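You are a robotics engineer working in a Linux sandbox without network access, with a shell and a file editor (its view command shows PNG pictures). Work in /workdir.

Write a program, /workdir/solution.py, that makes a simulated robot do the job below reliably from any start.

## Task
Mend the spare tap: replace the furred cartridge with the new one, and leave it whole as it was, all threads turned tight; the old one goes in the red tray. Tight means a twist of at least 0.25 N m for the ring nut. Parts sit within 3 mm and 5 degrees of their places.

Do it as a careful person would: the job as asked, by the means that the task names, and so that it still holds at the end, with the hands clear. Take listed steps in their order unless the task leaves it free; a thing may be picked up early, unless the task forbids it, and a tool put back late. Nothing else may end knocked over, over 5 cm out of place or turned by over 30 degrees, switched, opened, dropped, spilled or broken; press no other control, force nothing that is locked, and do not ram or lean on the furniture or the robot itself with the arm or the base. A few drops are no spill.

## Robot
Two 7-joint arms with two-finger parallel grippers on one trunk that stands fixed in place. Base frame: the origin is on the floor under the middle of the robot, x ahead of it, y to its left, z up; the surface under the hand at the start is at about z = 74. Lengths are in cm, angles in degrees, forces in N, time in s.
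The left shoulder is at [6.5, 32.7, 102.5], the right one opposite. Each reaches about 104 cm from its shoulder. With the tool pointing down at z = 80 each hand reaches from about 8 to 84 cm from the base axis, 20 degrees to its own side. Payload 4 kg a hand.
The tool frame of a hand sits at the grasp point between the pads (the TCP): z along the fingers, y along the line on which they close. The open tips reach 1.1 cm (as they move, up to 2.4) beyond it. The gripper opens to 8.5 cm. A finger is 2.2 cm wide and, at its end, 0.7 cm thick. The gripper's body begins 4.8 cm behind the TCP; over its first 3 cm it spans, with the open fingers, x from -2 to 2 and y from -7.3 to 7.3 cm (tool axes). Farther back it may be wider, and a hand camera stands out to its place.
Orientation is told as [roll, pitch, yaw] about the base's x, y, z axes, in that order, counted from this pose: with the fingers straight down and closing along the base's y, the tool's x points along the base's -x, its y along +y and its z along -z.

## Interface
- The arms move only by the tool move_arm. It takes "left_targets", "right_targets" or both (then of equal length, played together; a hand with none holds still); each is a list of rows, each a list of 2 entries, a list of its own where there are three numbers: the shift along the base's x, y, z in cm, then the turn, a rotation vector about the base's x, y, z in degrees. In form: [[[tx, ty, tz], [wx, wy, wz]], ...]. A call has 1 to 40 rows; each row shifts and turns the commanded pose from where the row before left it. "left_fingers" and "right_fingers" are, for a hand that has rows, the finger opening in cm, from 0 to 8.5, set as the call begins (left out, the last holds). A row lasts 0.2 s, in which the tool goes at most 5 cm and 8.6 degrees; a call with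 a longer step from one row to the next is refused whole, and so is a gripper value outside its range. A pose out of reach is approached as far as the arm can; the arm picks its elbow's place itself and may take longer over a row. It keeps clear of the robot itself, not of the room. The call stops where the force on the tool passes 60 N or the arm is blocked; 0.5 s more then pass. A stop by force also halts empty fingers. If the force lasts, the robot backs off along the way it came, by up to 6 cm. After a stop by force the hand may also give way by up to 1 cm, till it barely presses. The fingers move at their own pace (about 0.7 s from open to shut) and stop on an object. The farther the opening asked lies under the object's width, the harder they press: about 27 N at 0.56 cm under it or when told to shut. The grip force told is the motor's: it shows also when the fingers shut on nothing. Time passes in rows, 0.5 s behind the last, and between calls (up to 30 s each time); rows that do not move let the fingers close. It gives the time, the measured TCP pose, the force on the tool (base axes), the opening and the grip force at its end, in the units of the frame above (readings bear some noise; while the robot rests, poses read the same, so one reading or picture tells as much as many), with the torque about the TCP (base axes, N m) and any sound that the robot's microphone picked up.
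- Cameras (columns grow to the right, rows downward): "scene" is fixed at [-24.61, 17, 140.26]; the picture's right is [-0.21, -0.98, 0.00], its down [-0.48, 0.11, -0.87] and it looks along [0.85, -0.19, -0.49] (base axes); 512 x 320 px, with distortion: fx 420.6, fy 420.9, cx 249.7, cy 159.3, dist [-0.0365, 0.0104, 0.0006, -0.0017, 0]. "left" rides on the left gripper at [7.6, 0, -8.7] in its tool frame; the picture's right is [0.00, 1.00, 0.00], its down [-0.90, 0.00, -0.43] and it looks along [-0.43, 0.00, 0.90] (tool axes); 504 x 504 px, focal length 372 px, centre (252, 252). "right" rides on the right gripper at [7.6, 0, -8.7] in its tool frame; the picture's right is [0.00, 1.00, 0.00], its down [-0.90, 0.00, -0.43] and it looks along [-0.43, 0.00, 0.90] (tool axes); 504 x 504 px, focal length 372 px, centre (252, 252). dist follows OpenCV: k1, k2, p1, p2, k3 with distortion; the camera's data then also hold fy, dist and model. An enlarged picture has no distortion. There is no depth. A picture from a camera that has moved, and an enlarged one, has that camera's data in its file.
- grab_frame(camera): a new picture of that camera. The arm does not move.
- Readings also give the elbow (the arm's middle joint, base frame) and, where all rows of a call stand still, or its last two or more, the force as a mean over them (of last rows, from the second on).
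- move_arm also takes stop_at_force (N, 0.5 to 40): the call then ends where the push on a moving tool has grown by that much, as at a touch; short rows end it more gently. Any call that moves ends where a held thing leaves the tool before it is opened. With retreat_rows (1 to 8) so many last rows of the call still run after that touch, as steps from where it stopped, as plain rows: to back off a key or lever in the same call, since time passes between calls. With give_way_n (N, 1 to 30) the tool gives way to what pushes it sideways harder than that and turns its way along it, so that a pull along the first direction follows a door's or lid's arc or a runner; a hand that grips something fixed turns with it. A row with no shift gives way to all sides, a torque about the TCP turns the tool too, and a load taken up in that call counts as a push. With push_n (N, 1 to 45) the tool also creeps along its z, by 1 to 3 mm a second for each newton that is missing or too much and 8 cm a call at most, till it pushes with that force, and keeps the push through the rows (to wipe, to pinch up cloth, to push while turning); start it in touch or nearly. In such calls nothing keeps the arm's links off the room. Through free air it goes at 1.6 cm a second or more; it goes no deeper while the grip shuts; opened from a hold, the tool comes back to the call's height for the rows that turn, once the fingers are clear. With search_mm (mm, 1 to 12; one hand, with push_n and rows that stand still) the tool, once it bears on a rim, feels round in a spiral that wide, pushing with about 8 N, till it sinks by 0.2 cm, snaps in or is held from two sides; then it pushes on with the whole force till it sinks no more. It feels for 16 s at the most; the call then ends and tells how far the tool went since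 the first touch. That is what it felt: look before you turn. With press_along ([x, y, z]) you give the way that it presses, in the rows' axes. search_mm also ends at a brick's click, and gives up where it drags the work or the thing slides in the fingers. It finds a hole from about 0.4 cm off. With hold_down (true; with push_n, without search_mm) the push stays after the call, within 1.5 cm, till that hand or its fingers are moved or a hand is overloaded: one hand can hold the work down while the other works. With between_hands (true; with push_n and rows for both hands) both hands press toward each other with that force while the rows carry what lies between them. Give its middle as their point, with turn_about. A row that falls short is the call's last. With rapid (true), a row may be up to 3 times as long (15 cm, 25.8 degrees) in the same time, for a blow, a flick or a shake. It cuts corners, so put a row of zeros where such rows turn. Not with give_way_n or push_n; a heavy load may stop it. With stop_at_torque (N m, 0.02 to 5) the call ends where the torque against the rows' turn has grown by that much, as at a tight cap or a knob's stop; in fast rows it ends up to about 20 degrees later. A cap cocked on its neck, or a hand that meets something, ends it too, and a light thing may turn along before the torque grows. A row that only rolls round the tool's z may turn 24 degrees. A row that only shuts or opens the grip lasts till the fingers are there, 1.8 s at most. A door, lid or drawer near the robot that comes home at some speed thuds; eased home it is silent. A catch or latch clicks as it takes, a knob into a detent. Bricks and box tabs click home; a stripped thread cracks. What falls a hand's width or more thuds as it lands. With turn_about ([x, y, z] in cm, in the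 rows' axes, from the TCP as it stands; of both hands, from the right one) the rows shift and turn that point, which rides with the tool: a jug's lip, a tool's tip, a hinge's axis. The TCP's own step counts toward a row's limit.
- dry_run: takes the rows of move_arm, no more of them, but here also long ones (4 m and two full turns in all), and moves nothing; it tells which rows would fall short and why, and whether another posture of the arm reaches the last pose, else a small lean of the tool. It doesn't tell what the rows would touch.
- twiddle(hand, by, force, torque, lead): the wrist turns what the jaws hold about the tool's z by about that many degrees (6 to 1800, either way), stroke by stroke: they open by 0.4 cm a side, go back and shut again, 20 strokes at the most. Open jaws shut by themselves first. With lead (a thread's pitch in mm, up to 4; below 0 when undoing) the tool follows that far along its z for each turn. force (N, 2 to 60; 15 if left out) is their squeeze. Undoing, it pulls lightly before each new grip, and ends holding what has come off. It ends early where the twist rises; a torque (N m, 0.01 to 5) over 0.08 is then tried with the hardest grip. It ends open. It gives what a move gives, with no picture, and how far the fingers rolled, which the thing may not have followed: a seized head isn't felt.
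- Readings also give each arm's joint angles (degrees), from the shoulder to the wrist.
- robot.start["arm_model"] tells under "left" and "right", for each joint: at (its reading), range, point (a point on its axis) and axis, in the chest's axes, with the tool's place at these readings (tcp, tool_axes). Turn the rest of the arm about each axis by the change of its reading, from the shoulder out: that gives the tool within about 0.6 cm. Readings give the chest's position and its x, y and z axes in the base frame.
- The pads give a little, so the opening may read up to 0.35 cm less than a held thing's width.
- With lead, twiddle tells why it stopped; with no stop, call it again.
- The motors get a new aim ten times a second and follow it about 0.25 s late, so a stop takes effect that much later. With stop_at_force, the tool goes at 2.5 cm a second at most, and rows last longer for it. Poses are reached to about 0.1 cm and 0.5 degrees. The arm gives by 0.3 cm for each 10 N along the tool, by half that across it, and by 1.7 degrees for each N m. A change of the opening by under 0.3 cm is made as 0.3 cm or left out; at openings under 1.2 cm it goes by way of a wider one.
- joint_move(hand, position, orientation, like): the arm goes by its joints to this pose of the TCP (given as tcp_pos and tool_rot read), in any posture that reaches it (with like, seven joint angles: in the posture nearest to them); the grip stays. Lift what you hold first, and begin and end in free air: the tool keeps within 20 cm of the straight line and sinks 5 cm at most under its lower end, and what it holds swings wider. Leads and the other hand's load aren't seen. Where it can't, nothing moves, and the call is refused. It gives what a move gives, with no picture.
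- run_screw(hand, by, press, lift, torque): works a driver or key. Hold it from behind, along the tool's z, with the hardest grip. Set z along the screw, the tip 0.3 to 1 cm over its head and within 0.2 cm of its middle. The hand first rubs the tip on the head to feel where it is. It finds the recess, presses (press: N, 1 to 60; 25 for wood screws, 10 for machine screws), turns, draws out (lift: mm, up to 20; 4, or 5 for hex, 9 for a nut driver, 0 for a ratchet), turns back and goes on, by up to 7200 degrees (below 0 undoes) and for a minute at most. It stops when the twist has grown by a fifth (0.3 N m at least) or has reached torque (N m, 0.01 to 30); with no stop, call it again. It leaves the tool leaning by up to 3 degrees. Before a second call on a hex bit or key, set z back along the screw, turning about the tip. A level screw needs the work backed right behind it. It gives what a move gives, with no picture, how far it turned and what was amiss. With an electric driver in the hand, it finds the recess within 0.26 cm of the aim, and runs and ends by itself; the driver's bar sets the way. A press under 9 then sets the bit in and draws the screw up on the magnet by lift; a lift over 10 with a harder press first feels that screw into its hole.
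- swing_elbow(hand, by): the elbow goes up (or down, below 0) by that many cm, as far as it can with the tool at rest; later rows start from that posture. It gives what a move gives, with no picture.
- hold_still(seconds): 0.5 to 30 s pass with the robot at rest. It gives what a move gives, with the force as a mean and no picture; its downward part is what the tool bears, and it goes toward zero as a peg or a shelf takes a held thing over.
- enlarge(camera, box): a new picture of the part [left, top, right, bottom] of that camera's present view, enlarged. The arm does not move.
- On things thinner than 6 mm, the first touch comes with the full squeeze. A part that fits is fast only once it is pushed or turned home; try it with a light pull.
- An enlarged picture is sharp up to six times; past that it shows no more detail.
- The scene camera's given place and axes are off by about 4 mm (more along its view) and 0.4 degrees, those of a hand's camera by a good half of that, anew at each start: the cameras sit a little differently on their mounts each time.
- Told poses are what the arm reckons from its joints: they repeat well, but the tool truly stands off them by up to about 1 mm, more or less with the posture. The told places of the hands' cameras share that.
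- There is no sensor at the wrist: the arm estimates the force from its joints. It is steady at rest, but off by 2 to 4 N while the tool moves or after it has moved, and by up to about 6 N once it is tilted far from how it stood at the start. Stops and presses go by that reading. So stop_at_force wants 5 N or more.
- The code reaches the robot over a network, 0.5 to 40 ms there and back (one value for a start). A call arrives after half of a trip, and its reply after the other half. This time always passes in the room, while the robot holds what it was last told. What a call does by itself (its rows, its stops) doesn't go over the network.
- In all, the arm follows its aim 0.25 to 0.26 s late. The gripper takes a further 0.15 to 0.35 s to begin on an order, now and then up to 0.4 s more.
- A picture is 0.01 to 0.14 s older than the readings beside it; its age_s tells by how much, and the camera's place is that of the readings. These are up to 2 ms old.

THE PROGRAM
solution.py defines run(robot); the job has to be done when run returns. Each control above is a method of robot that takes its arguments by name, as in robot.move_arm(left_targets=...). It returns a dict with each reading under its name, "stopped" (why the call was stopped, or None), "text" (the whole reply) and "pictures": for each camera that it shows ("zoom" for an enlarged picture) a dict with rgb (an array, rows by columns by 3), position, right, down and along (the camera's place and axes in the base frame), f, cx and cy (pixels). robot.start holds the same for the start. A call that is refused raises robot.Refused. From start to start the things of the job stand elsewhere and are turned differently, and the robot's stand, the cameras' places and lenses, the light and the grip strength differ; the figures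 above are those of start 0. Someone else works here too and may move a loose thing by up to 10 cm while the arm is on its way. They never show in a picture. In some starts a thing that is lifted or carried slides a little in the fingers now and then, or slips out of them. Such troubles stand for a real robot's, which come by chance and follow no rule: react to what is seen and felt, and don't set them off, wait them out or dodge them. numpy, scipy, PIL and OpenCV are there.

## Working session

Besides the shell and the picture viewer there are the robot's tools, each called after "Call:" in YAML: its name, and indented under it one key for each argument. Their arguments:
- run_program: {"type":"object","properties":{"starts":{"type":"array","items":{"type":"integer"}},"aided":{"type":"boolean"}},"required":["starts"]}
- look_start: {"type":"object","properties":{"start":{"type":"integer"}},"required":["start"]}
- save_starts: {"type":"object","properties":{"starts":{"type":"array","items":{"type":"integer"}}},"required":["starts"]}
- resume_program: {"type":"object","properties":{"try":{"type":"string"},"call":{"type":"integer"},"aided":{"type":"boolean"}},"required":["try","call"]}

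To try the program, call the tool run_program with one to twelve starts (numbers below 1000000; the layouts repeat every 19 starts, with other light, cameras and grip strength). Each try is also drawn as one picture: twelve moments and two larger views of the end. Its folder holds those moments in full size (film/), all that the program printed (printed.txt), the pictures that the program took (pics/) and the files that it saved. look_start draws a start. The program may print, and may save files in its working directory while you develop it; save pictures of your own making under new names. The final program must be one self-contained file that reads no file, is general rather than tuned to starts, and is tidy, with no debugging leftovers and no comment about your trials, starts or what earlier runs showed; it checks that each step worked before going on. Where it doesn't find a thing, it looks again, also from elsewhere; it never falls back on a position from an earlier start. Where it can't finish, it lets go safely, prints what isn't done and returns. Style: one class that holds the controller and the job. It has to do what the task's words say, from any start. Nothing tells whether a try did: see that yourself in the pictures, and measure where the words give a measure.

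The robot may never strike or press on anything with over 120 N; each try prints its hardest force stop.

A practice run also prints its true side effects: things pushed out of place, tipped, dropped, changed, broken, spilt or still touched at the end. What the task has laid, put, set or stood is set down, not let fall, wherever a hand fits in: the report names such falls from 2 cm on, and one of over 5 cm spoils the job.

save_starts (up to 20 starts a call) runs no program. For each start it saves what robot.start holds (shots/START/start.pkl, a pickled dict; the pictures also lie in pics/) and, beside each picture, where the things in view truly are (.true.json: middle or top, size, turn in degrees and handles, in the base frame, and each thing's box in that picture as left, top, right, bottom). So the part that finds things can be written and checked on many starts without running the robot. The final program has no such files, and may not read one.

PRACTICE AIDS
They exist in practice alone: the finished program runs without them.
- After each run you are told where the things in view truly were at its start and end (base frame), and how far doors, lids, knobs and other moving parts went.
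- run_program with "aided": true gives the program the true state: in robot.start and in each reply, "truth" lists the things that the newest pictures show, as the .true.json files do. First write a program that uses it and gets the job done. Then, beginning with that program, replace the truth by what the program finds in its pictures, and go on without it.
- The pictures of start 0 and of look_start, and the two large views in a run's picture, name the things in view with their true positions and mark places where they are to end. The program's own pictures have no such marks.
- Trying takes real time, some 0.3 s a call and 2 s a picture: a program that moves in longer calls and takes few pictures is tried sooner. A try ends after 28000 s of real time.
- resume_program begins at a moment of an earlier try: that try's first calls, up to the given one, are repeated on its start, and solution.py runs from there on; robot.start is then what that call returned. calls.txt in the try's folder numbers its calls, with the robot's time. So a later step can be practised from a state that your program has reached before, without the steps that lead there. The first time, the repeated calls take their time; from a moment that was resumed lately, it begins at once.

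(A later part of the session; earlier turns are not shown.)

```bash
        """Stands the held part on a place of the table that is seen to be free."""
        for _ in range(3):
            goal = self.choose_goal(self.parking_goals(self.held))
            self.pass_over(goal)
            self.look()
            if share(self.ground, grown(silhouette(PLAN, [(self.held, goal)]), 4)) > 0.93:
                break
        self.set_down(goal)

    def lay_in_tray(self):
        """Stands the held cartridge in the middle of the tray."""
        for _ in range(4):
            tray, goal = self.places["tray"], self.choose_goal(self.tray_goals(self.held))
            self.pass_over(goal)
            if not self.recognise("tray"):
                self.locate("tray")
            elif apart(self.places["tray"][:3, 3], tray[:3, 3]) < 2:
                return self.set_down(self.choose_goal(self.tray_goals(self.held)))
        raise InterruptedError("the tray does not stay in its place")

    def insert(self, rest):
        """Lowers the held part onto the tap until it rests this far over its seat, feeling for the way in if need be."""
        name = self.held
        goal, entry = self.choose_goal(self.tap_goals(name)), PARTS[name].entry
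        resting_pose = shifted(goal, rest * Z)
        for attempt in range(4):
            self.hold_over(goal, entry + (3.2 if name == "ring nut" else 0.9))
            self.lower(resting_pose, entry + 0.3 - rest)
            self.note("insert", name, self.height_over(resting_pose))
            if attempt and self.height_over(resting_pose) > 0.4:
                self.call("move_arm", **{f"{self.hand}_targets": [STILL] * 3}, push_n=9, search_mm=5, press_along=[0, 0, -1])
                self.check_hold()
                self.note("search", name, self.height_over(resting_pose))
            if self.height_over(resting_pose) < 0.4:
                return
        raise InterruptedError("it does not go onto the tap")

    # ------------------------------------------------------------ the thread

    def stroke(self, angle, **options):
        """Turns the tool about the tap's axis, following the thread. Returns how far it turned."""
        start, axis = self.twist(self.aim), self.tap[:3, 3]
        climb = PITCH * angle / 360 if self.held else 0.0
        self.move(frame(axis + climb * Z, angle * Z) @ frame(-axis) @ self.aim, roll=angle, **options)
        self.note("stroke", angle, self.twist(self.aim) - start)
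        return abs(self.twist(self.aim) - start)

    def room_to_turn(self, way):
        """How far the wrist can still turn anticlockwise (way 1) or clockwise (way -1), with that sign."""
        return way * WRIST_RANGE - self.twist(self.aim)

    def regrip_nut(self, way):
        """Turns the open hand back and takes the nut for a stroke this way."""
        nut = frame((*self.tap[:2, 3], max(self.places["ring nut"][2, 3], TABLE + SEAT["ring nut"])))
        point = carried(nut, (PARTS["ring nut"].tips + 2.3) * Z)
        self.move(tool_pose(point, tool_yaw(self.aim)))
        self.stroke(self.room_to_turn(-way), roll_step=20)
        if self.told("elbow")[2] < self.shoulder()[2] + 24:
            self.call("swing_elbow", hand=self.hand, by=8)
        self.settle_on(tool_pose(point, tool_yaw(self.aim)))
        self.places["ring nut"] = nut
        self.close_on("ring nut")

    def comes_off(self):
        """Tries the held nut with a light pull."""
        start = self.tool()[2, 3]
        self.rise(0.4, step=0.1)
        free = self.tool()[2, 3] - start > 0.15
        self.note("pull", self.tool()[2, 3] - start)
        if not free:
            self.rise(-0.4)
        return free

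    def unscrew(self):
        """Turns the held nut until it lifts off."""
        self.tight = False
        for _ in range(12):
            if self.comes_off():
                return
            self.let_go()
            self.regrip_nut(1)
            self.stroke(self.room_to_turn(1), roll_step=15)
        raise RuntimeError("the ring nut does not come off")

    def resistance(self):
        """Turns the held nut on slowly and lets it go. Returns the twist that it bore, measured at rest."""
        self.stroke(-12, roll_step=1.5)
        loaded = self.told("moment")[2]
        self.let_go()
        self.note("prove", loaded - self.told("moment")[2])
        return loaded - self.told("moment")[2]

    def screw_tight(self):
        """Runs the nut down its thread until it has resisted firmly in two grips running."""
        turned, firm = 0, 0
        for _ in range(18):
            self.regrip_nut(-1)
            if not firm:
                turned += self.stroke(self.room_to_turn(-1) + 12, roll_step=6, stop_at_torque=0.4)
            firm = firm + 1 if self.resistance() > FIRM_TWIST else 0
            if firm == 2:
                require(turned > 600, "it jammed before the end of its thread")
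                return
        raise InterruptedError("it did not come tight")

    # ------------------------------------------------------------ the job

    def fit_cartridge(self):
        self.insert(rest=0.0)
        self.let_go()

    def fit_nut(self):
        self.insert(rest=0.45)
        self.let_go()
        self.screw_tight()
        self.tight = True

    def fit_lever(self):
        self.snapped = False
        self.insert(rest=0.2)
        self.rise(-1.8, step=0.1, stop_at_force=26)
        self.snapped = "snap" in self.reading["text"]
        self.let_go()

    def set_aside(self, name):
        return not self.on_tap(name)

    def in_tray(self, name):
        if not self.recognise("tray"):
            self.locate("tray")
        middle = carried(inverse(self.places["tray"]) @ self.places[name], 2.5 * Z)
        return abs(middle[0]) < 3.8 and abs(middle[1]) < 3.0 and middle[2] < 3.5

    def seated(self, name):
        seat = inverse(self.tap @ frame(SEAT[name] * Z)) @ self.places[name]
        fast = {"ring nut": self.tight, "lever": self.snapped and abs(bearing(seat[:, 0])) < 3.5}.get(name, True)
        return fast and apart(seat[:3, 3], (0, 0)) < 0.3 and abs(seat[2, 3]) < 0.5 and tilt(seat) < 5

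    def bring(self, name, goals, put, arrived):
        """Takes a part and puts it somewhere, as often as it takes until it is seen to have arrived."""
        for _ in range(TRIES):
            try:
                if self.held:
                    self.park()
                self.locate(name)
                if tilt(self.places[name]) > 10:
                    self.take(name, self.parking_goals(name))
                    self.park()
                    continue
                self.take(name, goals(name))
                put()
                self.locate(name)
                require(arrived(name), "it does not sit where it should")
                return
            except (InterruptedError, self.robot.Refused) as trouble:
                print(f"The {name}: {trouble}; trying again.")
        if self.held or not arrived(name):
            raise RuntimeError(f"the {name} could not be brought to its place")

    def confirm_tray(self):
        """Makes sure that the old cartridge still lies in the tray."""
        self.locate("old cartridge")
        if not self.in_tray("old cartridge"):
            self.bring("old cartridge", self.tray_goals, self.lay_in_tray, self.in_tray)

    def withdraw(self):
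        """Lowers what is held until it bears on something, lets go and takes the arm away."""
        with suppress(InterruptedError, self.robot.Refused):
            if self.held:
                self.lower(UPRIGHT, 0.5)
                self.let_go()
        with suppress(InterruptedError, self.robot.Refused):
            self.clear_arm()

    def mend(self):
        """Does the job's steps in their order, and tells which are left if one cannot be done."""
        steps = [("find the things", self.survey),
                 ("measure the tap", self.measure_tap),
                 ("take the lever off", self.bring, "lever", self.parking_goals, self.park, self.set_aside),
                 ("take the ring nut off", self.bring, "ring nut", self.parking_goals, self.park, self.set_aside),
                 ("put the old cartridge in the tray", self.bring, "old cartridge", self.tray_goals, self.lay_in_tray, self.in_tray),
                 ("put the new cartridge in", self.bring, "new cartridge", self.tap_goals, self.fit_cartridge, self.seated),
                 ("screw the ring nut tight", self.bring, "ring nut", self.tap_goals, self.fit_nut, self.seated),
                 ("push the lever on", self.bring, "lever", self.tap_goals, self.fit_lever, self.seated),
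                 ("check the tray", self.confirm_tray)]
        try:
            while steps:
                _, action, *arguments = steps[0]
                action(*arguments)
                steps.pop(0)
            print("The tap is mended.")
        except (RuntimeError, InterruptedError, self.robot.Refused) as problem:
            print(f"Stopped: {problem}. Not done: {', '.join(step[0] for step in steps)}.")
        self.withdraw()


def run(robot):
    TapMender(robot).mend()
E
sed -i 's/^from itertools import product/from contextlib import suppress\nfrom itertools import product/' src/a_head.py
cat > dev/wrap.py <<'E'


# ===== development wrapper (logging only) =====
import pickle, contextlib, traceback, sys, time
np.set_printoptions(suppress=True)
TN={'lever':'tap lever','ring nut':'ring nut','old cartridge':'old cartridge','new cartridge':'new cartridge','tray':'red tray'}
MID={'lever':(3.5,0,2.05),'ring nut':(0,0,1.65),'old cartridge':(0,0,3.4),'new cartridge':(0,0,3.4),'tray':(0,0,0.4)}
class Dev(TapMender):
    def __init__(s,robot):
        s.tr={}; s.n=0; s.nl=0; s.E=[]; s.G=0; s.seen(robot.start); super().__init__(robot)
    def seen(s,r):
        for t in r.get('truth',[]):
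            if t['name']=='red tray' and 'top' not in t: continue
            n=t['name']
            if 'cartridge' in n and n!='new cartridge': n='old cartridge'
            s.tr[n]=t
    def call(s,control,**k):
        ok=super().call(control,**k); r=s.reading; s.seen(r); s.n+=1; h=s.hand
        who=[f.name for f in traceback.extract_stack()[:-1] if f.name not in('call','move','run','mend','<module>','bring','<genexpr>','look')][-2:]
        ex=[l[:150] for l in r['text'].split('\n') if not l.startswith(('t:','left_','right_','chest')) and 'joints allow' not in l and l.strip()]
        s.E.append(r[h+'_elbow']); s.G=max(s.G,r[h+'_gripper_force'])
        if control!='grab_frame':
            print(f"{s.n:3d} {r['t']:6.1f} {'/'.join(who):24s} {h[0]}",r[h+'_tcp_pos'],r[h+'_tool_rot'],'F',r[h+'_wrist_force'],'Mz',r[h+'_moment'][2],'g',r[h+'_finger_gap'],'J',[round(x) for x in r[h+'_joint angles'][4:]],'E',[round(x) for x in r[h+'_elbow']], ('>> '+' | '.join(ex)) if ex else '')
        return ok
    def make_view(s,p,hand):
        v=super().make_view(p,hand); s.nl+=1
        who=[f.name for f in traceback.extract_stack()[:-1] if f.name not in('look','run','mend','<module>','bring','recognise')][-1]
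        cv2.imwrite(f'v{s.nl:02d}.png',np.asarray(p['rgb'])[...,::-1])
        pickle.dump(dict(pic={k:x for k,x in p.items() if k!='rgb'},hand=hand,r={k:x for k,x in s.reading.items() if k not in('pictures','arm_model')},truth=dict(s.tr),places=dict(s.places),tap=s.tap,held=s.held,grip=s.grip,mount=s.mounts[hand],who=who,ground=np.packbits(s.ground)),open(f'v{s.nl:02d}.pkl','wb'))
        print(f'    v{s.nl:02d} {who}')
        return v
    def err(s,name,pose):
        t=s.tr.get(TN[name]); c=carried(pose,MID[name]); o=f'v{s.nl} at {np.round(pose[:3,3],1)} tilt {tilt(pose):.0f}'
        if t is None: return o
        return o+f" err {np.round(c-np.array(t.get('centre',t.get('top'))),2)}"+(f" eyaw {wrapped(bearing(pose[:,0])+90-t['yaw']):.1f}" if name=='lever' else '')+(f" ttilt {t['tilt']}" if t.get('tilt') else '')
    def note(s,kind,*a):
        if kind=='grip': print('  #',kind,a[0],s.err(a[0],a[1]),np.round(a[2:],2), 'in tool %s'%np.round(carried(inverse(s.tool()),a[1][:3,3]),2))
        elif kind=='find':
            t=s.tr.get(TN[a[0]],{})
            print('  #',kind,a[0],*([None,f'v{s.nl}',t.get('centre'),t.get('tilt')] if not a[1] else [s.err(a[0],a[1].pose),'c %.2f s %.2f v %.2f'%(a[1].colour,a[1].support,a[1].sight)]))
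        else: print('  #',kind,*[np.round(x,2) if isinstance(x,float) else x for x in a],*(['nut',s.tr['ring nut']['centre'][2],s.tr['ring nut']['yaw']] if kind=='stroke' and 'ring nut' in s.tr else []))
    def solve_sightings(s):
        super().solve_sightings(); m=inverse(s.told_mounts[s.hand])@s.mounts[s.hand]
        res=[np.round(carried(c@m,p)-carried(s.tap,11*Z),2).tolist() for c,p,_ in s.sightings]
        if len(res)>2: print('  # tap',np.round(s.tap[:2,3],2),'yaws',[round(y,1) for *_,y in s.sightings],'mount',np.round(m[:3,3],2),'res',res,'true',s.tr.get('ring nut',{}).get('centre'))
Job=Dev
#EXTRA
def run(robot):
    with open('log.txt','w') as f, contextlib.redirect_stdout(f):
        d=Job(robot); t=time.process_time(); msg=''
        try: d.mend()
        except Exception as e: traceback.print_exc(file=f); msg='CRASH '+repr(e)
    log=open('log.txt').read().split('\n')
    print(msg,' '.join(l.replace('; trying again','') for l in log if l.startswith(('The ','Stopped','DROP'))),d.hand,'looks',d.nl,'cpu %.0f'%(time.process_time()-t),'grip',d.G,'Ez',min(e[2] for e in d.E),'inserts',sum('# insert' in l for l in log),'twists',*[l.split()[2] for l in log if '# prove' in l])
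E
cat > dev/build.sh <<'E'
#!/bin/bash
cd /workdir; cat src/a_head.py src/b_find.py src/c_job.py > solution.py
python3 - "$@" <<'P'
import sys
w=open('dev/wrap.py').read()
open('solution.py','a').write(w.replace('#EXTRA',open(sys.argv[1]).read() if len(sys.argv)>1 else ''))
P
python3 -c "import solution" ; rm -rf __pycache__
E
bash dev/build.sh; cat > tmp/t1.py <<'E'
exec(open('/workdir/dev/vt.py').read())
import time
for i,h,v,T in starts():
    if h=='left': best={}; tap=None; vs=[]
    vs.append(v)
    if h=='right':
        t0=time.time()
        for v in vs: tap=find_tap(v) if tap is None else tap
        others=[] if tap is None else assembled(tap,WHOLE_TAP)
        for v,n in product(vs,('tray','new cartridge')):
            for f in table_matches(v,n,others):
                if min(f.support,f.colour,f.sight)>0.4 and f.score+f.sight>best.get(n,(0,))[0]: best[n]=(f.score+f.sight,f)
        print(i,'tap',None if tap is None else np.round(apart(tap[:3,3],T['ring nut']['centre']),1),*[(n,round(apart(f.pose[:3,3],T[TN[n]].get('centre',T[TN[n]].get('top'))),1),int(tilt(f.pose)),round(f.colour,2),round(f.support,2),round(float(f.sight),2)) for n,(_,f) in best.items()],round(time.time()-t0))
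E
python3 tmp/t1.py
```

```text
0 tap 0.2 ('tray', 0.4, 0, 0.79, 0.58, 0.96) ('new cartridge', 0.2, 0, np.float64(0.84), 0.6, 1.0) 3
1 tap 0.3 ('tray', 0.2, 0, 0.79, 0.62, 1.0) ('new cartridge', 1.6, 89, np.float64(0.85), 0.53, 0.79) 3
2 tap 0.2 ('tray', 0.3, 0, 0.85, 0.69, 0.95) ('new cartridge', 0.0, 0, np.float64(0.86), 0.66, 1.0) 4
3 tap 0.1 ('tray', 0.3, 0, 0.85, 0.68, 0.83) ('new cartridge', 0.2, 0, np.float64(0.84), 0.69, 1.0) 4
4 tap 0.2 ('tray', 0.5, 0, 0.83, 0.62, 1.0) ('new cartridge', 0.3, 0, np.float64(0.86), 0.71, 1.0) 5
5 tap 0.1 ('tray', 0.2, 0, 0.83, 0.66, 1.0) ('new cartridge', 0.3, 0, np.float64(0.83), 0.64, 1.0) 4
6 tap 0.3 ('tray', 0.5, 0, 0.86, 0.67, 0.8) ('new cartridge', 0.3, 0, np.float64(0.87), 0.67, 1.0) 4
7 tap 0.3 ('tray', 0.5, 0, 0.83, 0.57, 0.98) ('new cartridge', 0.1, 0, np.float64(0.82), 0.66, 1.0) 4
8 tap 0.4 ('tray', 0.4, 0, 0.83, 0.67, 1.0) ('new cartridge', 0.1, 0, np.float64(0.85), 0.74, 1.0) 3
9 tap 0.1 ('tray', 0.4, 0, 0.86, 0.65, 0.95) ('new cartridge', 0.7, 0, np.float64(0.82), 0.61, 1.0) 5
10 tap 0.1 ('tray', 0.4, 0, 0.84, 0.71, 1.0) ('new cartridge', 0.0, 0, np.float64(0.87), 0.59, 0.95) 4
11 tap 0.5 ('tray', 0.9, 0, 0.85, 0.67, 0.98) ('new cartridge', 0.3, 0, np.float64(0.78), 0.73, 1.0) 4
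12 tap 0.1 ('tray', 0.1, 0, 0.86, 0.61, 0.98) ('new cartridge', 0.5, 0, np.float64(0.8), 0.65, 1.0) 4
13 tap 0.2 ('tray', 0.4, 0, 0.8, 0.64, 1.0) ('new cartridge', 0.2, 0, np.float64(0.82), 0.63, 1.0) 4
14 tap 0.3 ('tray', 0.4, 0, 0.84, 0.64, 1.0) ('new cartridge', 0.3, 0, np.float64(0.86), 0.65, 1.0) 4
15 tap 0.0 ('tray', 0.3, 0, 0.87, 0.68, 1.0) ('new cartridge', 0.2, 0, np.float64(0.85), 0.68, 1.0) 4
16 tap 0.2 ('tray', 0.3, 0, 0.87, 0.66, 1.0) ('new cartridge', 0.3, 0, np.float64(0.87), 0.67, 1.0) 4
17 tap 0.4 ('tray', 0.3, 0, 0.78, 0.6, 1.0) ('new cartridge', 0.4, 0, np.float64(0.76), 0.62, 1.0) 3
18 tap 0.3 ('tray', 0.4, 0, 0.88, 0.65, 0.98) ('new cartridge', 0.3, 0, np.float64(0.84), 0.61, 1.0) 4
```

```bash
cd /workdir && wc -l src/* dev/* && cat src/a_head.py && cat src/b_find.py
```

```text
  270 src/a_head.py
  165 src/b_find.py
  751 src/c_job.py
   64 dev/base.py
   72 dev/base2.py
    8 dev/build.sh
    2 dev/last.sh
    9 dev/mk.sh
    9 dev/mont.py
   46 dev/vt.py
   54 dev/wrap.py
 1450 total
"""Mends the spare tap: lever off, ring nut off, old cartridge into the red tray,
new cartridge in, ring nut on and tight, lever back on as it pointed before.

Lengths are in cm and angles in degrees. A pose is a 4 x 4 matrix in the base frame. A part's
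own frame lies in the middle of its underside, with z along its axis and x along its handle.
"""
from contextlib import suppress
from itertools import product
from types import SimpleNamespace as Record

import cv2
import numpy as np
from scipy.spatial.transform import Rotation

TABLE = 74.0
X, Y, Z = np.eye(3)
SIDE = {"left": 1, "right": -1}


# ---------------------------------------------------------------- poses

def frame(position=(0, 0, 0), turn=(0, 0, 0)):
    """The pose with this position and this rotation vector."""
    pose = np.eye(4)
    pose[:3, :3] = Rotation.from_rotvec(np.array(turn, float), degrees=True).as_matrix()
    pose[:3, 3] = position
    return pose


def shifted(pose, shift):
    return frame(shift) @ pose


def carried(pose, points):
    return np.asarray(points, float) @ pose[:3, :3].T + pose[:3, 3]


def inverse(pose):
    return np.linalg.inv(pose)


def bearing(vector):
    return float(np.degrees(np.arctan2(vector[1], vector[0])))


def heading(angle):
    return np.array([np.cos(np.radians(angle)), np.sin(np.radians(angle)), 0.0])


def wrapped(angle, period=360):
    return (angle + period / 2) % period - period / 2


def apart(a, b):
    """The level distance between two points."""
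    return float(np.hypot(a[0] - b[0], a[1] - b[1]))


def tilt(poses):
    return np.degrees(np.arccos(np.clip(poses[..., 2, 2], -1, 1)))


def turn_between(a, b):
    """The rotation vector that turns pose a into pose b."""
    return Rotation.from_matrix(b[:3, :3] @ a[:3, :3].T).as_rotvec(degrees=True)


# ---------------------------------------------------------------- shapes

def shape(colour, profile=(), bars=()):
    """A turned body, given as its closed (radius, height) profile, with boxes (pose, size) on it."""
    section = np.zeros((600, 200), np.uint8)
    if profile:
        mirrored = [(-r, z) for r, z in profile]
        for half in (profile, mirrored):
            cv2.fillPoly(section, [np.round((np.array(half) + (0.2, 0.2)) * 50).astype(np.int32)], 1)
    return Record(colour=colour, profile=list(profile), bars=list(bars),
                  section=cv2.erode(section, np.ones((5, 5), np.uint8)) > 0)


CARTRIDGE = [(0, 0), (1.75, 0), (1.75, 4.03), (1.2, 4.03), (1.2, 5.0), (0.48, 5.0), (0.48, 6.76), (0, 6.76)]
SHAPES = {
    "new cartridge": shape("blue", CARTRIDGE),
    "old cartridge": shape("grey", CARTRIDGE),
    "stem": shape("brass", [(0, 5.0), (0.48, 5.0), (0.48, 6.76), (0, 6.76)]),
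    "ring nut": shape("brass", [(2.15, 0), (2.55, 0), (2.55, 2.7), (2.25, 3.3), (1.3, 3.3), (1.3, 2.7), (2.15, 2.7)]),
    "lever": shape("grey", [(0.6, 0), (2.1, 0), (2.1, 2.0), (1.96, 2.66), (0, 3.0), (0, 1.8), (0.6, 1.8)],
                   [(frame((5.3, 0, 3.05), -12 * Y), (7.6, 1.55, 0.4))]),
    "tray": shape("red", bars=[(frame((0, 0, 1.1)), (10.0, 8.5, 2.2))]),
    "base": shape("wood", bars=[(frame((0, 0, 0.6)), (8.0, 8.0, 1.2))]),
    "body": shape("grey", [(0, 1.2), (2.75, 1.2), (2.75, 1.6), (2.25, 1.6), (2.25, 7.6), (2.1, 7.6), (2.1, 8.6),
                           (1.8, 8.6), (1.8, 6.4), (0, 6.4)],
                  [(frame((6.3, 0, 5.45), -14 * Y), (9.6, 1.7, 1.7))]),
}
CORNERS = np.array(list(product((-0.5, 0.5), repeat=3)))


def ring(radius, height, count):
    angle = np.arange(count) * 2 * np.pi / count
    return np.stack([radius * np.cos(angle), radius * np.sin(angle), np.full(count, height)], 1)


def convex_pieces(form):
    """Point sets whose hulls together fill a shape."""
    bands = zip(form.profile, form.profile[1:])
    return ([np.vstack([ring(*a, 28), ring(*b, 28)]) for a, b in bands if a[1] < b[1]]
            + [carried(pose, CORNERS * size) for pose, size in form.bars])


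def outline(name):
    return np.vstack(convex_pieces(SHAPES[name]))


def inside(form, points):
    radius = np.hypot(points[..., 0], points[..., 1])
    rows = np.clip(np.round((points[..., 2] + 0.2) * 50), 0, 599).astype(int)
    within = form.section[rows, np.clip(np.round((radius + 0.2) * 50), 0, 199).astype(int)]
    for pose, size in form.bars:
        within = within | (np.abs(carried(inverse(pose), points)) < np.array(size) / 2 - 0.04).all(-1)
    return within


def edges(form, eye):
    """Points and directions along a shape's creases and along its outline as seen from eye."""
    points, directions = [], []

    def line(a, b):
        count = int(np.linalg.norm(b - a) / 0.2) + 2
        points.append(np.linspace(a, b, count))
        directions.append(np.tile((b - a) / np.linalg.norm(b - a), (count, 1)))

    for (r, z), (r_next, z_next) in zip(form.profile, form.profile[1:] + form.profile[:1]):
        if r > 0:
            points.append(ring(r, z, int(20 + 24 * r)))
            directions.append(np.cross(Z, points[-1]) / r)
        if r == r_next and z < z_next and 0 < r < np.hypot(*eye[:2]):
            for side in (-1, 1):
                rim = r * heading(bearing(eye) + side * np.degrees(np.arccos(r / np.hypot(*eye[:2]))))
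                line(rim + z * Z, rim + z_next * Z)
    for pose, size in form.bars:
        corners = carried(pose, CORNERS * size)
        for corner, bit in product(range(8), (1, 2, 4)):
            if not corner & bit:
                line(corners[corner], corners[corner | bit])
    return np.vstack(points), np.vstack(directions)


# ---------------------------------------------------------------- pictures

def project(view, points):
    local = (np.asarray(points) - view.camera[:3, 3]) @ view.camera[:3, :3]
    return view.focal * local[..., :2] / np.maximum(local[..., 2:], 1.0) + view.centre


def back_project(view, pixel, height):
    """The point at this height that a pixel shows."""
    ray = view.camera[:3, :3] @ np.append((np.asarray(pixel) - view.centre) / view.focal, 1)
    return view.camera[:3, 3] + ray * (height - view.camera[2, 3]) / min(ray[2], -0.05)


def covered(view, pieces):
    """The pixels that these convex point sets cover."""
    mask = np.zeros(view.size, np.uint8)
    for points in pieces:
        pixels = np.round(np.clip(project(view, points), -3000, 3000) * 8).astype(np.int32)
        cv2.fillConvexPoly(mask, cv2.convexHull(pixels), 1, shift=3)
    return mask > 0


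def silhouette(view, things):
    return covered(view, [carried(pose, piece) for name, pose in things for piece in convex_pieces(SHAPES[name])])


def grown(mask, pixels):
    return cv2.dilate(mask.astype(np.uint8), cv2.getStructuringElement(cv2.MORPH_ELLIPSE, (2 * pixels + 1,) * 2)) > 0


def sampled(image, pixels):
    """The image's values at an array (rows, columns, 2) of places; zero outside it."""
    return cv2.remap(image, pixels.astype(np.float32), None, cv2.INTER_LINEAR, borderMode=cv2.BORDER_CONSTANT)


def colour_masks(rgb):
    """Sorts the pixels by colour, with the green of the table as the reference for the light's cast."""
    level = np.log(cv2.GaussianBlur(rgb.astype(np.float32), (0, 0), 1.0) + 8)
    red, blue = level[..., 0] - level[..., 1], level[..., 2] - level[..., 1]
    green = (red < -0.22) & (blue > -0.35) & (blue < 0.15) & (level[..., 1] > 4)
    enough = green.mean() > 0.03
    red = red - (np.median(red[green]) if enough else -0.36)
    blue = blue - (np.median(blue[green]) if enough else -0.06)
    return {"table": (red < 0.24) & (np.abs(blue) < 0.2) & (level[..., 1] > 3.7),
            "blue": (blue > 0.35) & (red < 0.15),
            "brass": (blue < -0.5) & (red < 0.8),
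            "wood": (blue < -0.15) & (red > 0.25) & (red < 0.8),
            "red": red > 0.85,
            "grey": (red > 0.13) & (red < 0.6) & (np.abs(blue) < 0.35)}


def edge_tensor(rgb):
    level = cv2.GaussianBlur(np.log(rgb.astype(np.float32) + 20), (0, 0), 0.9)
    across, down = (cv2.Scharr(level, -1, *order, scale=1 / 32) for order in ((1, 0), (0, 1)))
    return np.dstack([(across * across).sum(2), (across * down).sum(2), (down * down).sum(2)])


def visible_edges(view, things, others=()):
    """The edge points of these things that the camera sees, with their normals in the picture."""
    eye = view.camera[:3, 3]
    found = [(pose, *edges(SHAPES[name], carried(inverse(pose), eye))) for name, pose in things]
    points = np.vstack([carried(pose, local) for pose, local, _ in found])
    directions = np.vstack([along @ pose[:3, :3].T for pose, _, along in found])
    rays = (eye - points) / np.linalg.norm(eye - points, axis=1, keepdims=True)
    steps = points[:, None] + rays[:, None] * (np.linspace(0.25, 3.7, 36) ** 2)[:, None]
    pixels = project(view, points)
    seen = sampled(view.clear, pixels[None])[0] > 0.99
    for name, pose in [*things, *others]:
        seen &= ~inside(SHAPES[name], carried(inverse(pose), steps)).any(1)
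    tangents = (project(view, points + 0.01 * directions) - pixels)[seen]
    normals = tangents[:, ::-1] * (1, -1) / (np.linalg.norm(tangents, axis=1, keepdims=True) + 1e-9)
    return points[seen], normals


def edge_support(view, points, normals):
    """For each row of points: how well the picture bears out edges there, from 0 to 1."""
    xx, xy, yy = np.moveaxis(sampled(view.tensor, project(view, points)), -1, 0)
    normal = xx * normals[:, 0] ** 2 + 2 * xy * normals[:, 0] * normals[:, 1] + yy * normals[:, 1] ** 2
    strength = np.sqrt(np.maximum(normal - 4 * (xx + yy - normal), 0))
    return (strength / (strength + 0.04)).mean(1)


def fit_edges(view, things, shifts, turns=(), others=(), rounds=4):
    """Moves things as one, by up to the given shifts and rotation vectors, onto the picture's edges.

    Returns the first thing's new pose and the support that the picture gives it.
    """
    moves = np.array([[*s, 0, 0, 0] for s in shifts] + [[0, 0, 0, *t] for t in turns], float)
    support, span = 0.0, 1.0
    for _ in range(rounds):
        points, normals = visible_edges(view, things, others)
        if len(points) < 30:
            return things[0][1], 0.0
        origin = carried(things[0][1], 2 * Z)
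        effects = moves[:, None, :3] + np.cross(np.radians(moves[:, None, 3:]), points - origin)
        reaches = [np.abs(((project(view, points + e) - project(view, points)) * normals).sum(1)).mean() for e in effects]
        counts = np.clip(np.ceil(np.array(reaches) * span / 1.2), 2, 0.5 * 9000 ** (1 / len(moves))).astype(int)
        amounts = span * np.array(list(product(*[np.linspace(-1, 1, 2 * n + 1) for n in counts])))
        scores = np.concatenate([edge_support(view, points + np.tensordot(part, effects, 1), normals)
                                 for part in np.array_split(amounts, len(amounts) // 1000 + 1)])
        move, support = amounts[scores.argmax()] @ moves, float(scores.max())
        change = frame(origin + move[:3], move[3:]) @ frame(-origin)
        things = [(name, change @ pose) for name, pose in things]
        span *= min(0.45, 1.6 / counts.min())
    return things[0][1], support


def fit_freely(view, name, pose, others):
    """Fits a part that may lean any way, from coarse edges to fine. Returns its pose and support."""
    scales = [(Record(**{**vars(view), "tensor": cv2.GaussianBlur(view.tensor, (0, 0), blur)}), span)
              for blur, span in ((3.0, 1.0), (1.5, 0.4))]

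    def refined(start, image, span, rounds):
        turns = start[:3, :3].T[:3 if SHAPES[name].bars else 2]
        return fit_edges(image, [(name, start)], span * (view.camera[:3, :3] * (1.0, 1.0, 1.5)).T, 16 * span * turns, others, rounds)

    trials = []
    for lean in [0 * X] + [28 * heading(angle) for angle in range(0, 360, 60)]:
        trial = pose @ frame(2 * Z, lean) @ frame(-2 * Z)
        for image, span in scales:
            trial, _ = refined(trial, image, span, 1)
        trials.append(refined(trial, view, 0.2, 1))
    return refined(max(trials, key=lambda trial: trial[1])[0], view, 0.25, 3)


# ---------------------------------------------------------------- finding things

def top_view(x, y, rows, columns):
    """A view straight down on a patch of the table, at four pixels to the centimetre."""
    return Record(camera=frame((x, y, TABLE + 1e4), 180 * X), focal=4e4, size=(rows, columns),
                  centre=np.array([columns // 2, rows // 2]))


PLAN = top_view(55, 0, 400, 360)
STAMP = top_view(0, 0, 91, 91)
GRID = np.dstack([*np.meshgrid(55 + (np.arange(360) - 180) / 4, (200 - np.arange(400)) / 4), np.zeros((400, 360))])
UPRIGHT = frame(TABLE * Z)
PALM = CORNERS * (3.0, 8.0, 1.0) - 5.7 * Z


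def rectified(view, image, height):
    """The picture laid out on the plan, as if all that it shows were at this height."""
    return sampled(image.astype(np.float32), project(view, GRID + height * Z))


def finger_pieces(gap):
    """Convex point sets in the tool's frame that hold the fingers and the palm."""
    tip, inner = 2.45 - 1.35 * (gap / 8.5) ** 2.8, gap / 2
    levels = [[(1.1, inner, inner + 0.7, tip), (1.1, inner, inner + 0.7, tip - 3.8)],
              [(0.7, inner + 0.5, inner + 1.2, tip - 1.5), (1.0, inner + 0.5, inner + 1.9, tip - 4.2)],
              [(1.2, inner + 0.2, inner + 2.2, tip - 4.8), (1.7, 1.0, 6.4 + gap / 10, -5.5)]]
    fingers = [np.array([(x * half, side * y, z) for half, *across, z in piece for y in across for x in (-1, 1)])
               for piece in levels for side in (-1, 1)]
    return fingers + [PALM]


def share(mask, region):
    return float(mask[region].mean()) if region.any() else 0.0


def resting(name, *turns):
    """A part turned by these rotation vectors, one after the other, with its lowest point on the table."""
    pose = np.eye(4)
    for turn in turns:
        pose = frame(turn=turn) @ pose
    return shifted(pose, (TABLE - carried(pose, outline(name))[:, 2].min()) * Z)


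LEVER_ON_SIDE = [resting("lever", -8 * side * Z, 90 * side * X) for side in (-1, 1)]
RESTS = {"tray": [UPRIGHT],
         "lever": [UPRIGHT, resting("lever", 187 * Y), *LEVER_ON_SIDE],
         "ring nut": [UPRIGHT, resting("ring nut", 90 * Y), resting("ring nut", 180 * Y)],
         "old cartridge": [UPRIGHT, resting("old cartridge", 90 * Y)],
         "new cartridge": [UPRIGHT, resting("new cartridge", 90 * Y)]}


def rated(view, name, pose, support, others):
    """A fitted pose with how well the colours in and around its outline agree, and how much is in sight."""
    whole = silhouette(view, [(name, pose)])
    hiding = [] if pose[2, 3] > TABLE + 5 else others
    free = (view.clear > 0) & ~silhouette(view, hiding)
    body, around = whole & free, grown(whole, 9) & ~grown(whole, 3) & free
    coloured = view.masks[SHAPES[name].colour]
    colour = -0.7 * share(coloured, around)
    if name.endswith("cartridge"):
        stem = silhouette(view, [("stem", pose)]) & free
        body &= ~stem
        colour -= max(0.0, 0.4 - share(view.masks["brass"] | view.masks["wood"], stem)) * (stem.sum() > 150)
    colour += share(coloured, body)
    pixels = project(view, carried(pose, outline(name)))
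    sight = share(free, whole) * np.mean((pixels >= 0).all(1) & (pixels < view.size[::-1]).all(1))
    return Record(pose=pose, support=support, colour=colour, sight=sight, score=colour + 3 * support)


def is_round(name, pose):
    """Whether a thing in this pose looks the same however it is turned on the table."""
    return not SHAPES[name].bars and abs(pose[2, 2]) > 0.99


def match(view, name, pose, others):
    """Fits and rates a loose thing near this pose, keeping its height and lean."""
    turns = [] if is_round(name, pose) else [9 * Z]
    return rated(view, name, *fit_edges(view, [(name, pose)], [1.1 * X, 1.1 * Y], turns, others), others)


def proposals(view, name, rest, free):
    """The poses where the outline of a thing resting so stands out best in its colour."""
    height = np.median(carried(rest, outline(name))[:, 2]) + 0.4
    plan = rectified(view, (2.0 * view.masks[SHAPES[name].colour] - 1) * free, height)
    yaws, layers = [0] if is_round(name, rest) else range(0, 360, 10), []
    for yaw in yaws:
        stamp = silhouette(STAMP, [(name, frame(turn=yaw * Z) @ rest)])
        around = grown(stamp, 5) & ~grown(stamp, 2)
        layers.append(cv2.filter2D(plan, -1, (stamp / stamp.sum() - 0.6 * around / around.sum()).astype(np.float32)))
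    layers, poses = np.array(layers), []
    while len(poses) < 4 and layers.max() > 0.45:
        layer, row, column = np.unravel_index(layers.argmax(), layers.shape)
        poses.append(frame(GRID[row, column], yaws[layer] * Z) @ rest)
        alike = np.abs(wrapped(np.array(yaws) - yaws[layer])) < 100
        layers[alike, max(row - 14, 0):row + 15, max(column - 14, 0):column + 15] = 0
    return poses


def table_matches(view, name, others):
    """Matches for a loose thing anywhere on the table, in each of its resting poses."""
    free = (view.clear > 0) & ~silhouette(view, others)
    return [match(view, name, pose, others) for rest in RESTS[name] for pose in proposals(view, name, rest, free)]


def is_plain(found):
    return found.support > 0.57 and found.colour > 0.3 and found.sight > 0.6


def best_match(view, name, matches, others):
    """The best credible match, or None. Where none is plain, the part may lean on something."""
    likely = sorted((m for m in matches if m.colour > 0.2 and m.sight > 0.35), key=lambda m: -m.score)
    credible = [m for m in likely if m.support > 0.42 and m.score > 1.85]
    if name != "tray" and not any(map(is_plain, credible[:1])):
        for start in [m for m in likely if m.sight > 0.6][:2]:
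            found = rated(view, name, *fit_freely(view, name, start.pose, others), others)
            lowest = carried(found.pose, outline(name))[:, 2].min()
            if found.support > max(0.52, start.support + 0.06) and found.colour > 0.3 and lowest > TABLE - 0.6:
                found.pose = shifted(found.pose, max(0.0, TABLE - lowest) * Z)
                credible.append(found)
    return max(credible, key=lambda m: m.score, default=None)


SEAT = {"base": 0.0, "body": 0.0, "old cartridge": 6.4, "new cartridge": 6.4, "ring nut": 7.7, "lever": 11.4}
WHOLE_TAP = ["base", "body", "ring nut", "lever"]


def assembled(tap, names):
    return [(name, tap @ frame(SEAT[name] * Z)) for name in names]


def find_tap(view):
    """The pose of the whole tap in this picture, with x along its spout, or None."""
    brass = cv2.GaussianBlur(rectified(view, view.masks["brass"] * view.clear, TABLE + SEAT["ring nut"] + 2), (0, 0), 6)
    for _ in range(4):
        row, column = np.unravel_index(brass.argmax(), brass.shape)
        if brass[row, column] < 0.08:
            break
        cv2.circle(brass, (int(column), int(row)), 24, 0, -1)
        trials = [fit_edges(view, assembled(frame(GRID[row, column], yaw * Z) @ UPRIGHT, WHOLE_TAP),
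                            [2.6 * X, 2.6 * Y], rounds=1) for yaw in range(0, 360, 12)]
        tap = max(trials, key=lambda trial: trial[1])[0]
        tap, support = fit_edges(view, assembled(tap, WHOLE_TAP), [0.9 * X, 0.9 * Y], [8 * Z])
        base, body, nut, lever = assembled(tap, WHOLE_TAP)
        wood = share(view.masks["wood"], silhouette(view, [base]) & ~silhouette(view, [body, nut, lever]))
        ring_seen = share(view.masks["brass"], silhouette(view, [nut]) & ~silhouette(view, [lever]))
        if wood > 0.35 and ring_seen > 0.25 and support > 0.4:
            return tap
    return None


def tap_matches(view, name, tap, others):
    """Matches for a part on the tap's axis, seated or not."""
    seat = tap @ frame(SEAT[name] * Z)
    if not sampled(view.clear, project(view, seat[None, None, :3, 3]))[0, 0] and apart(seat[:3, 3], view.camera[:3, 3]) > 12:
        return []
    matches = []
    for yaw, lift in product(range(0, 360, 20) if name == "lever" else [0], (0.3, 1.3, 2.3)):
        pose, support = fit_edges(view, [(name, seat @ frame(lift * Z, yaw * Z))], [0.05 * X, 0.05 * Y, 0.6 * Z],
                                  [11 * Z] * (name == "lever"), others)
        matches.append(rated(view, name, pose, support, others))
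        if support > 0.55:
            break
    return matches
```

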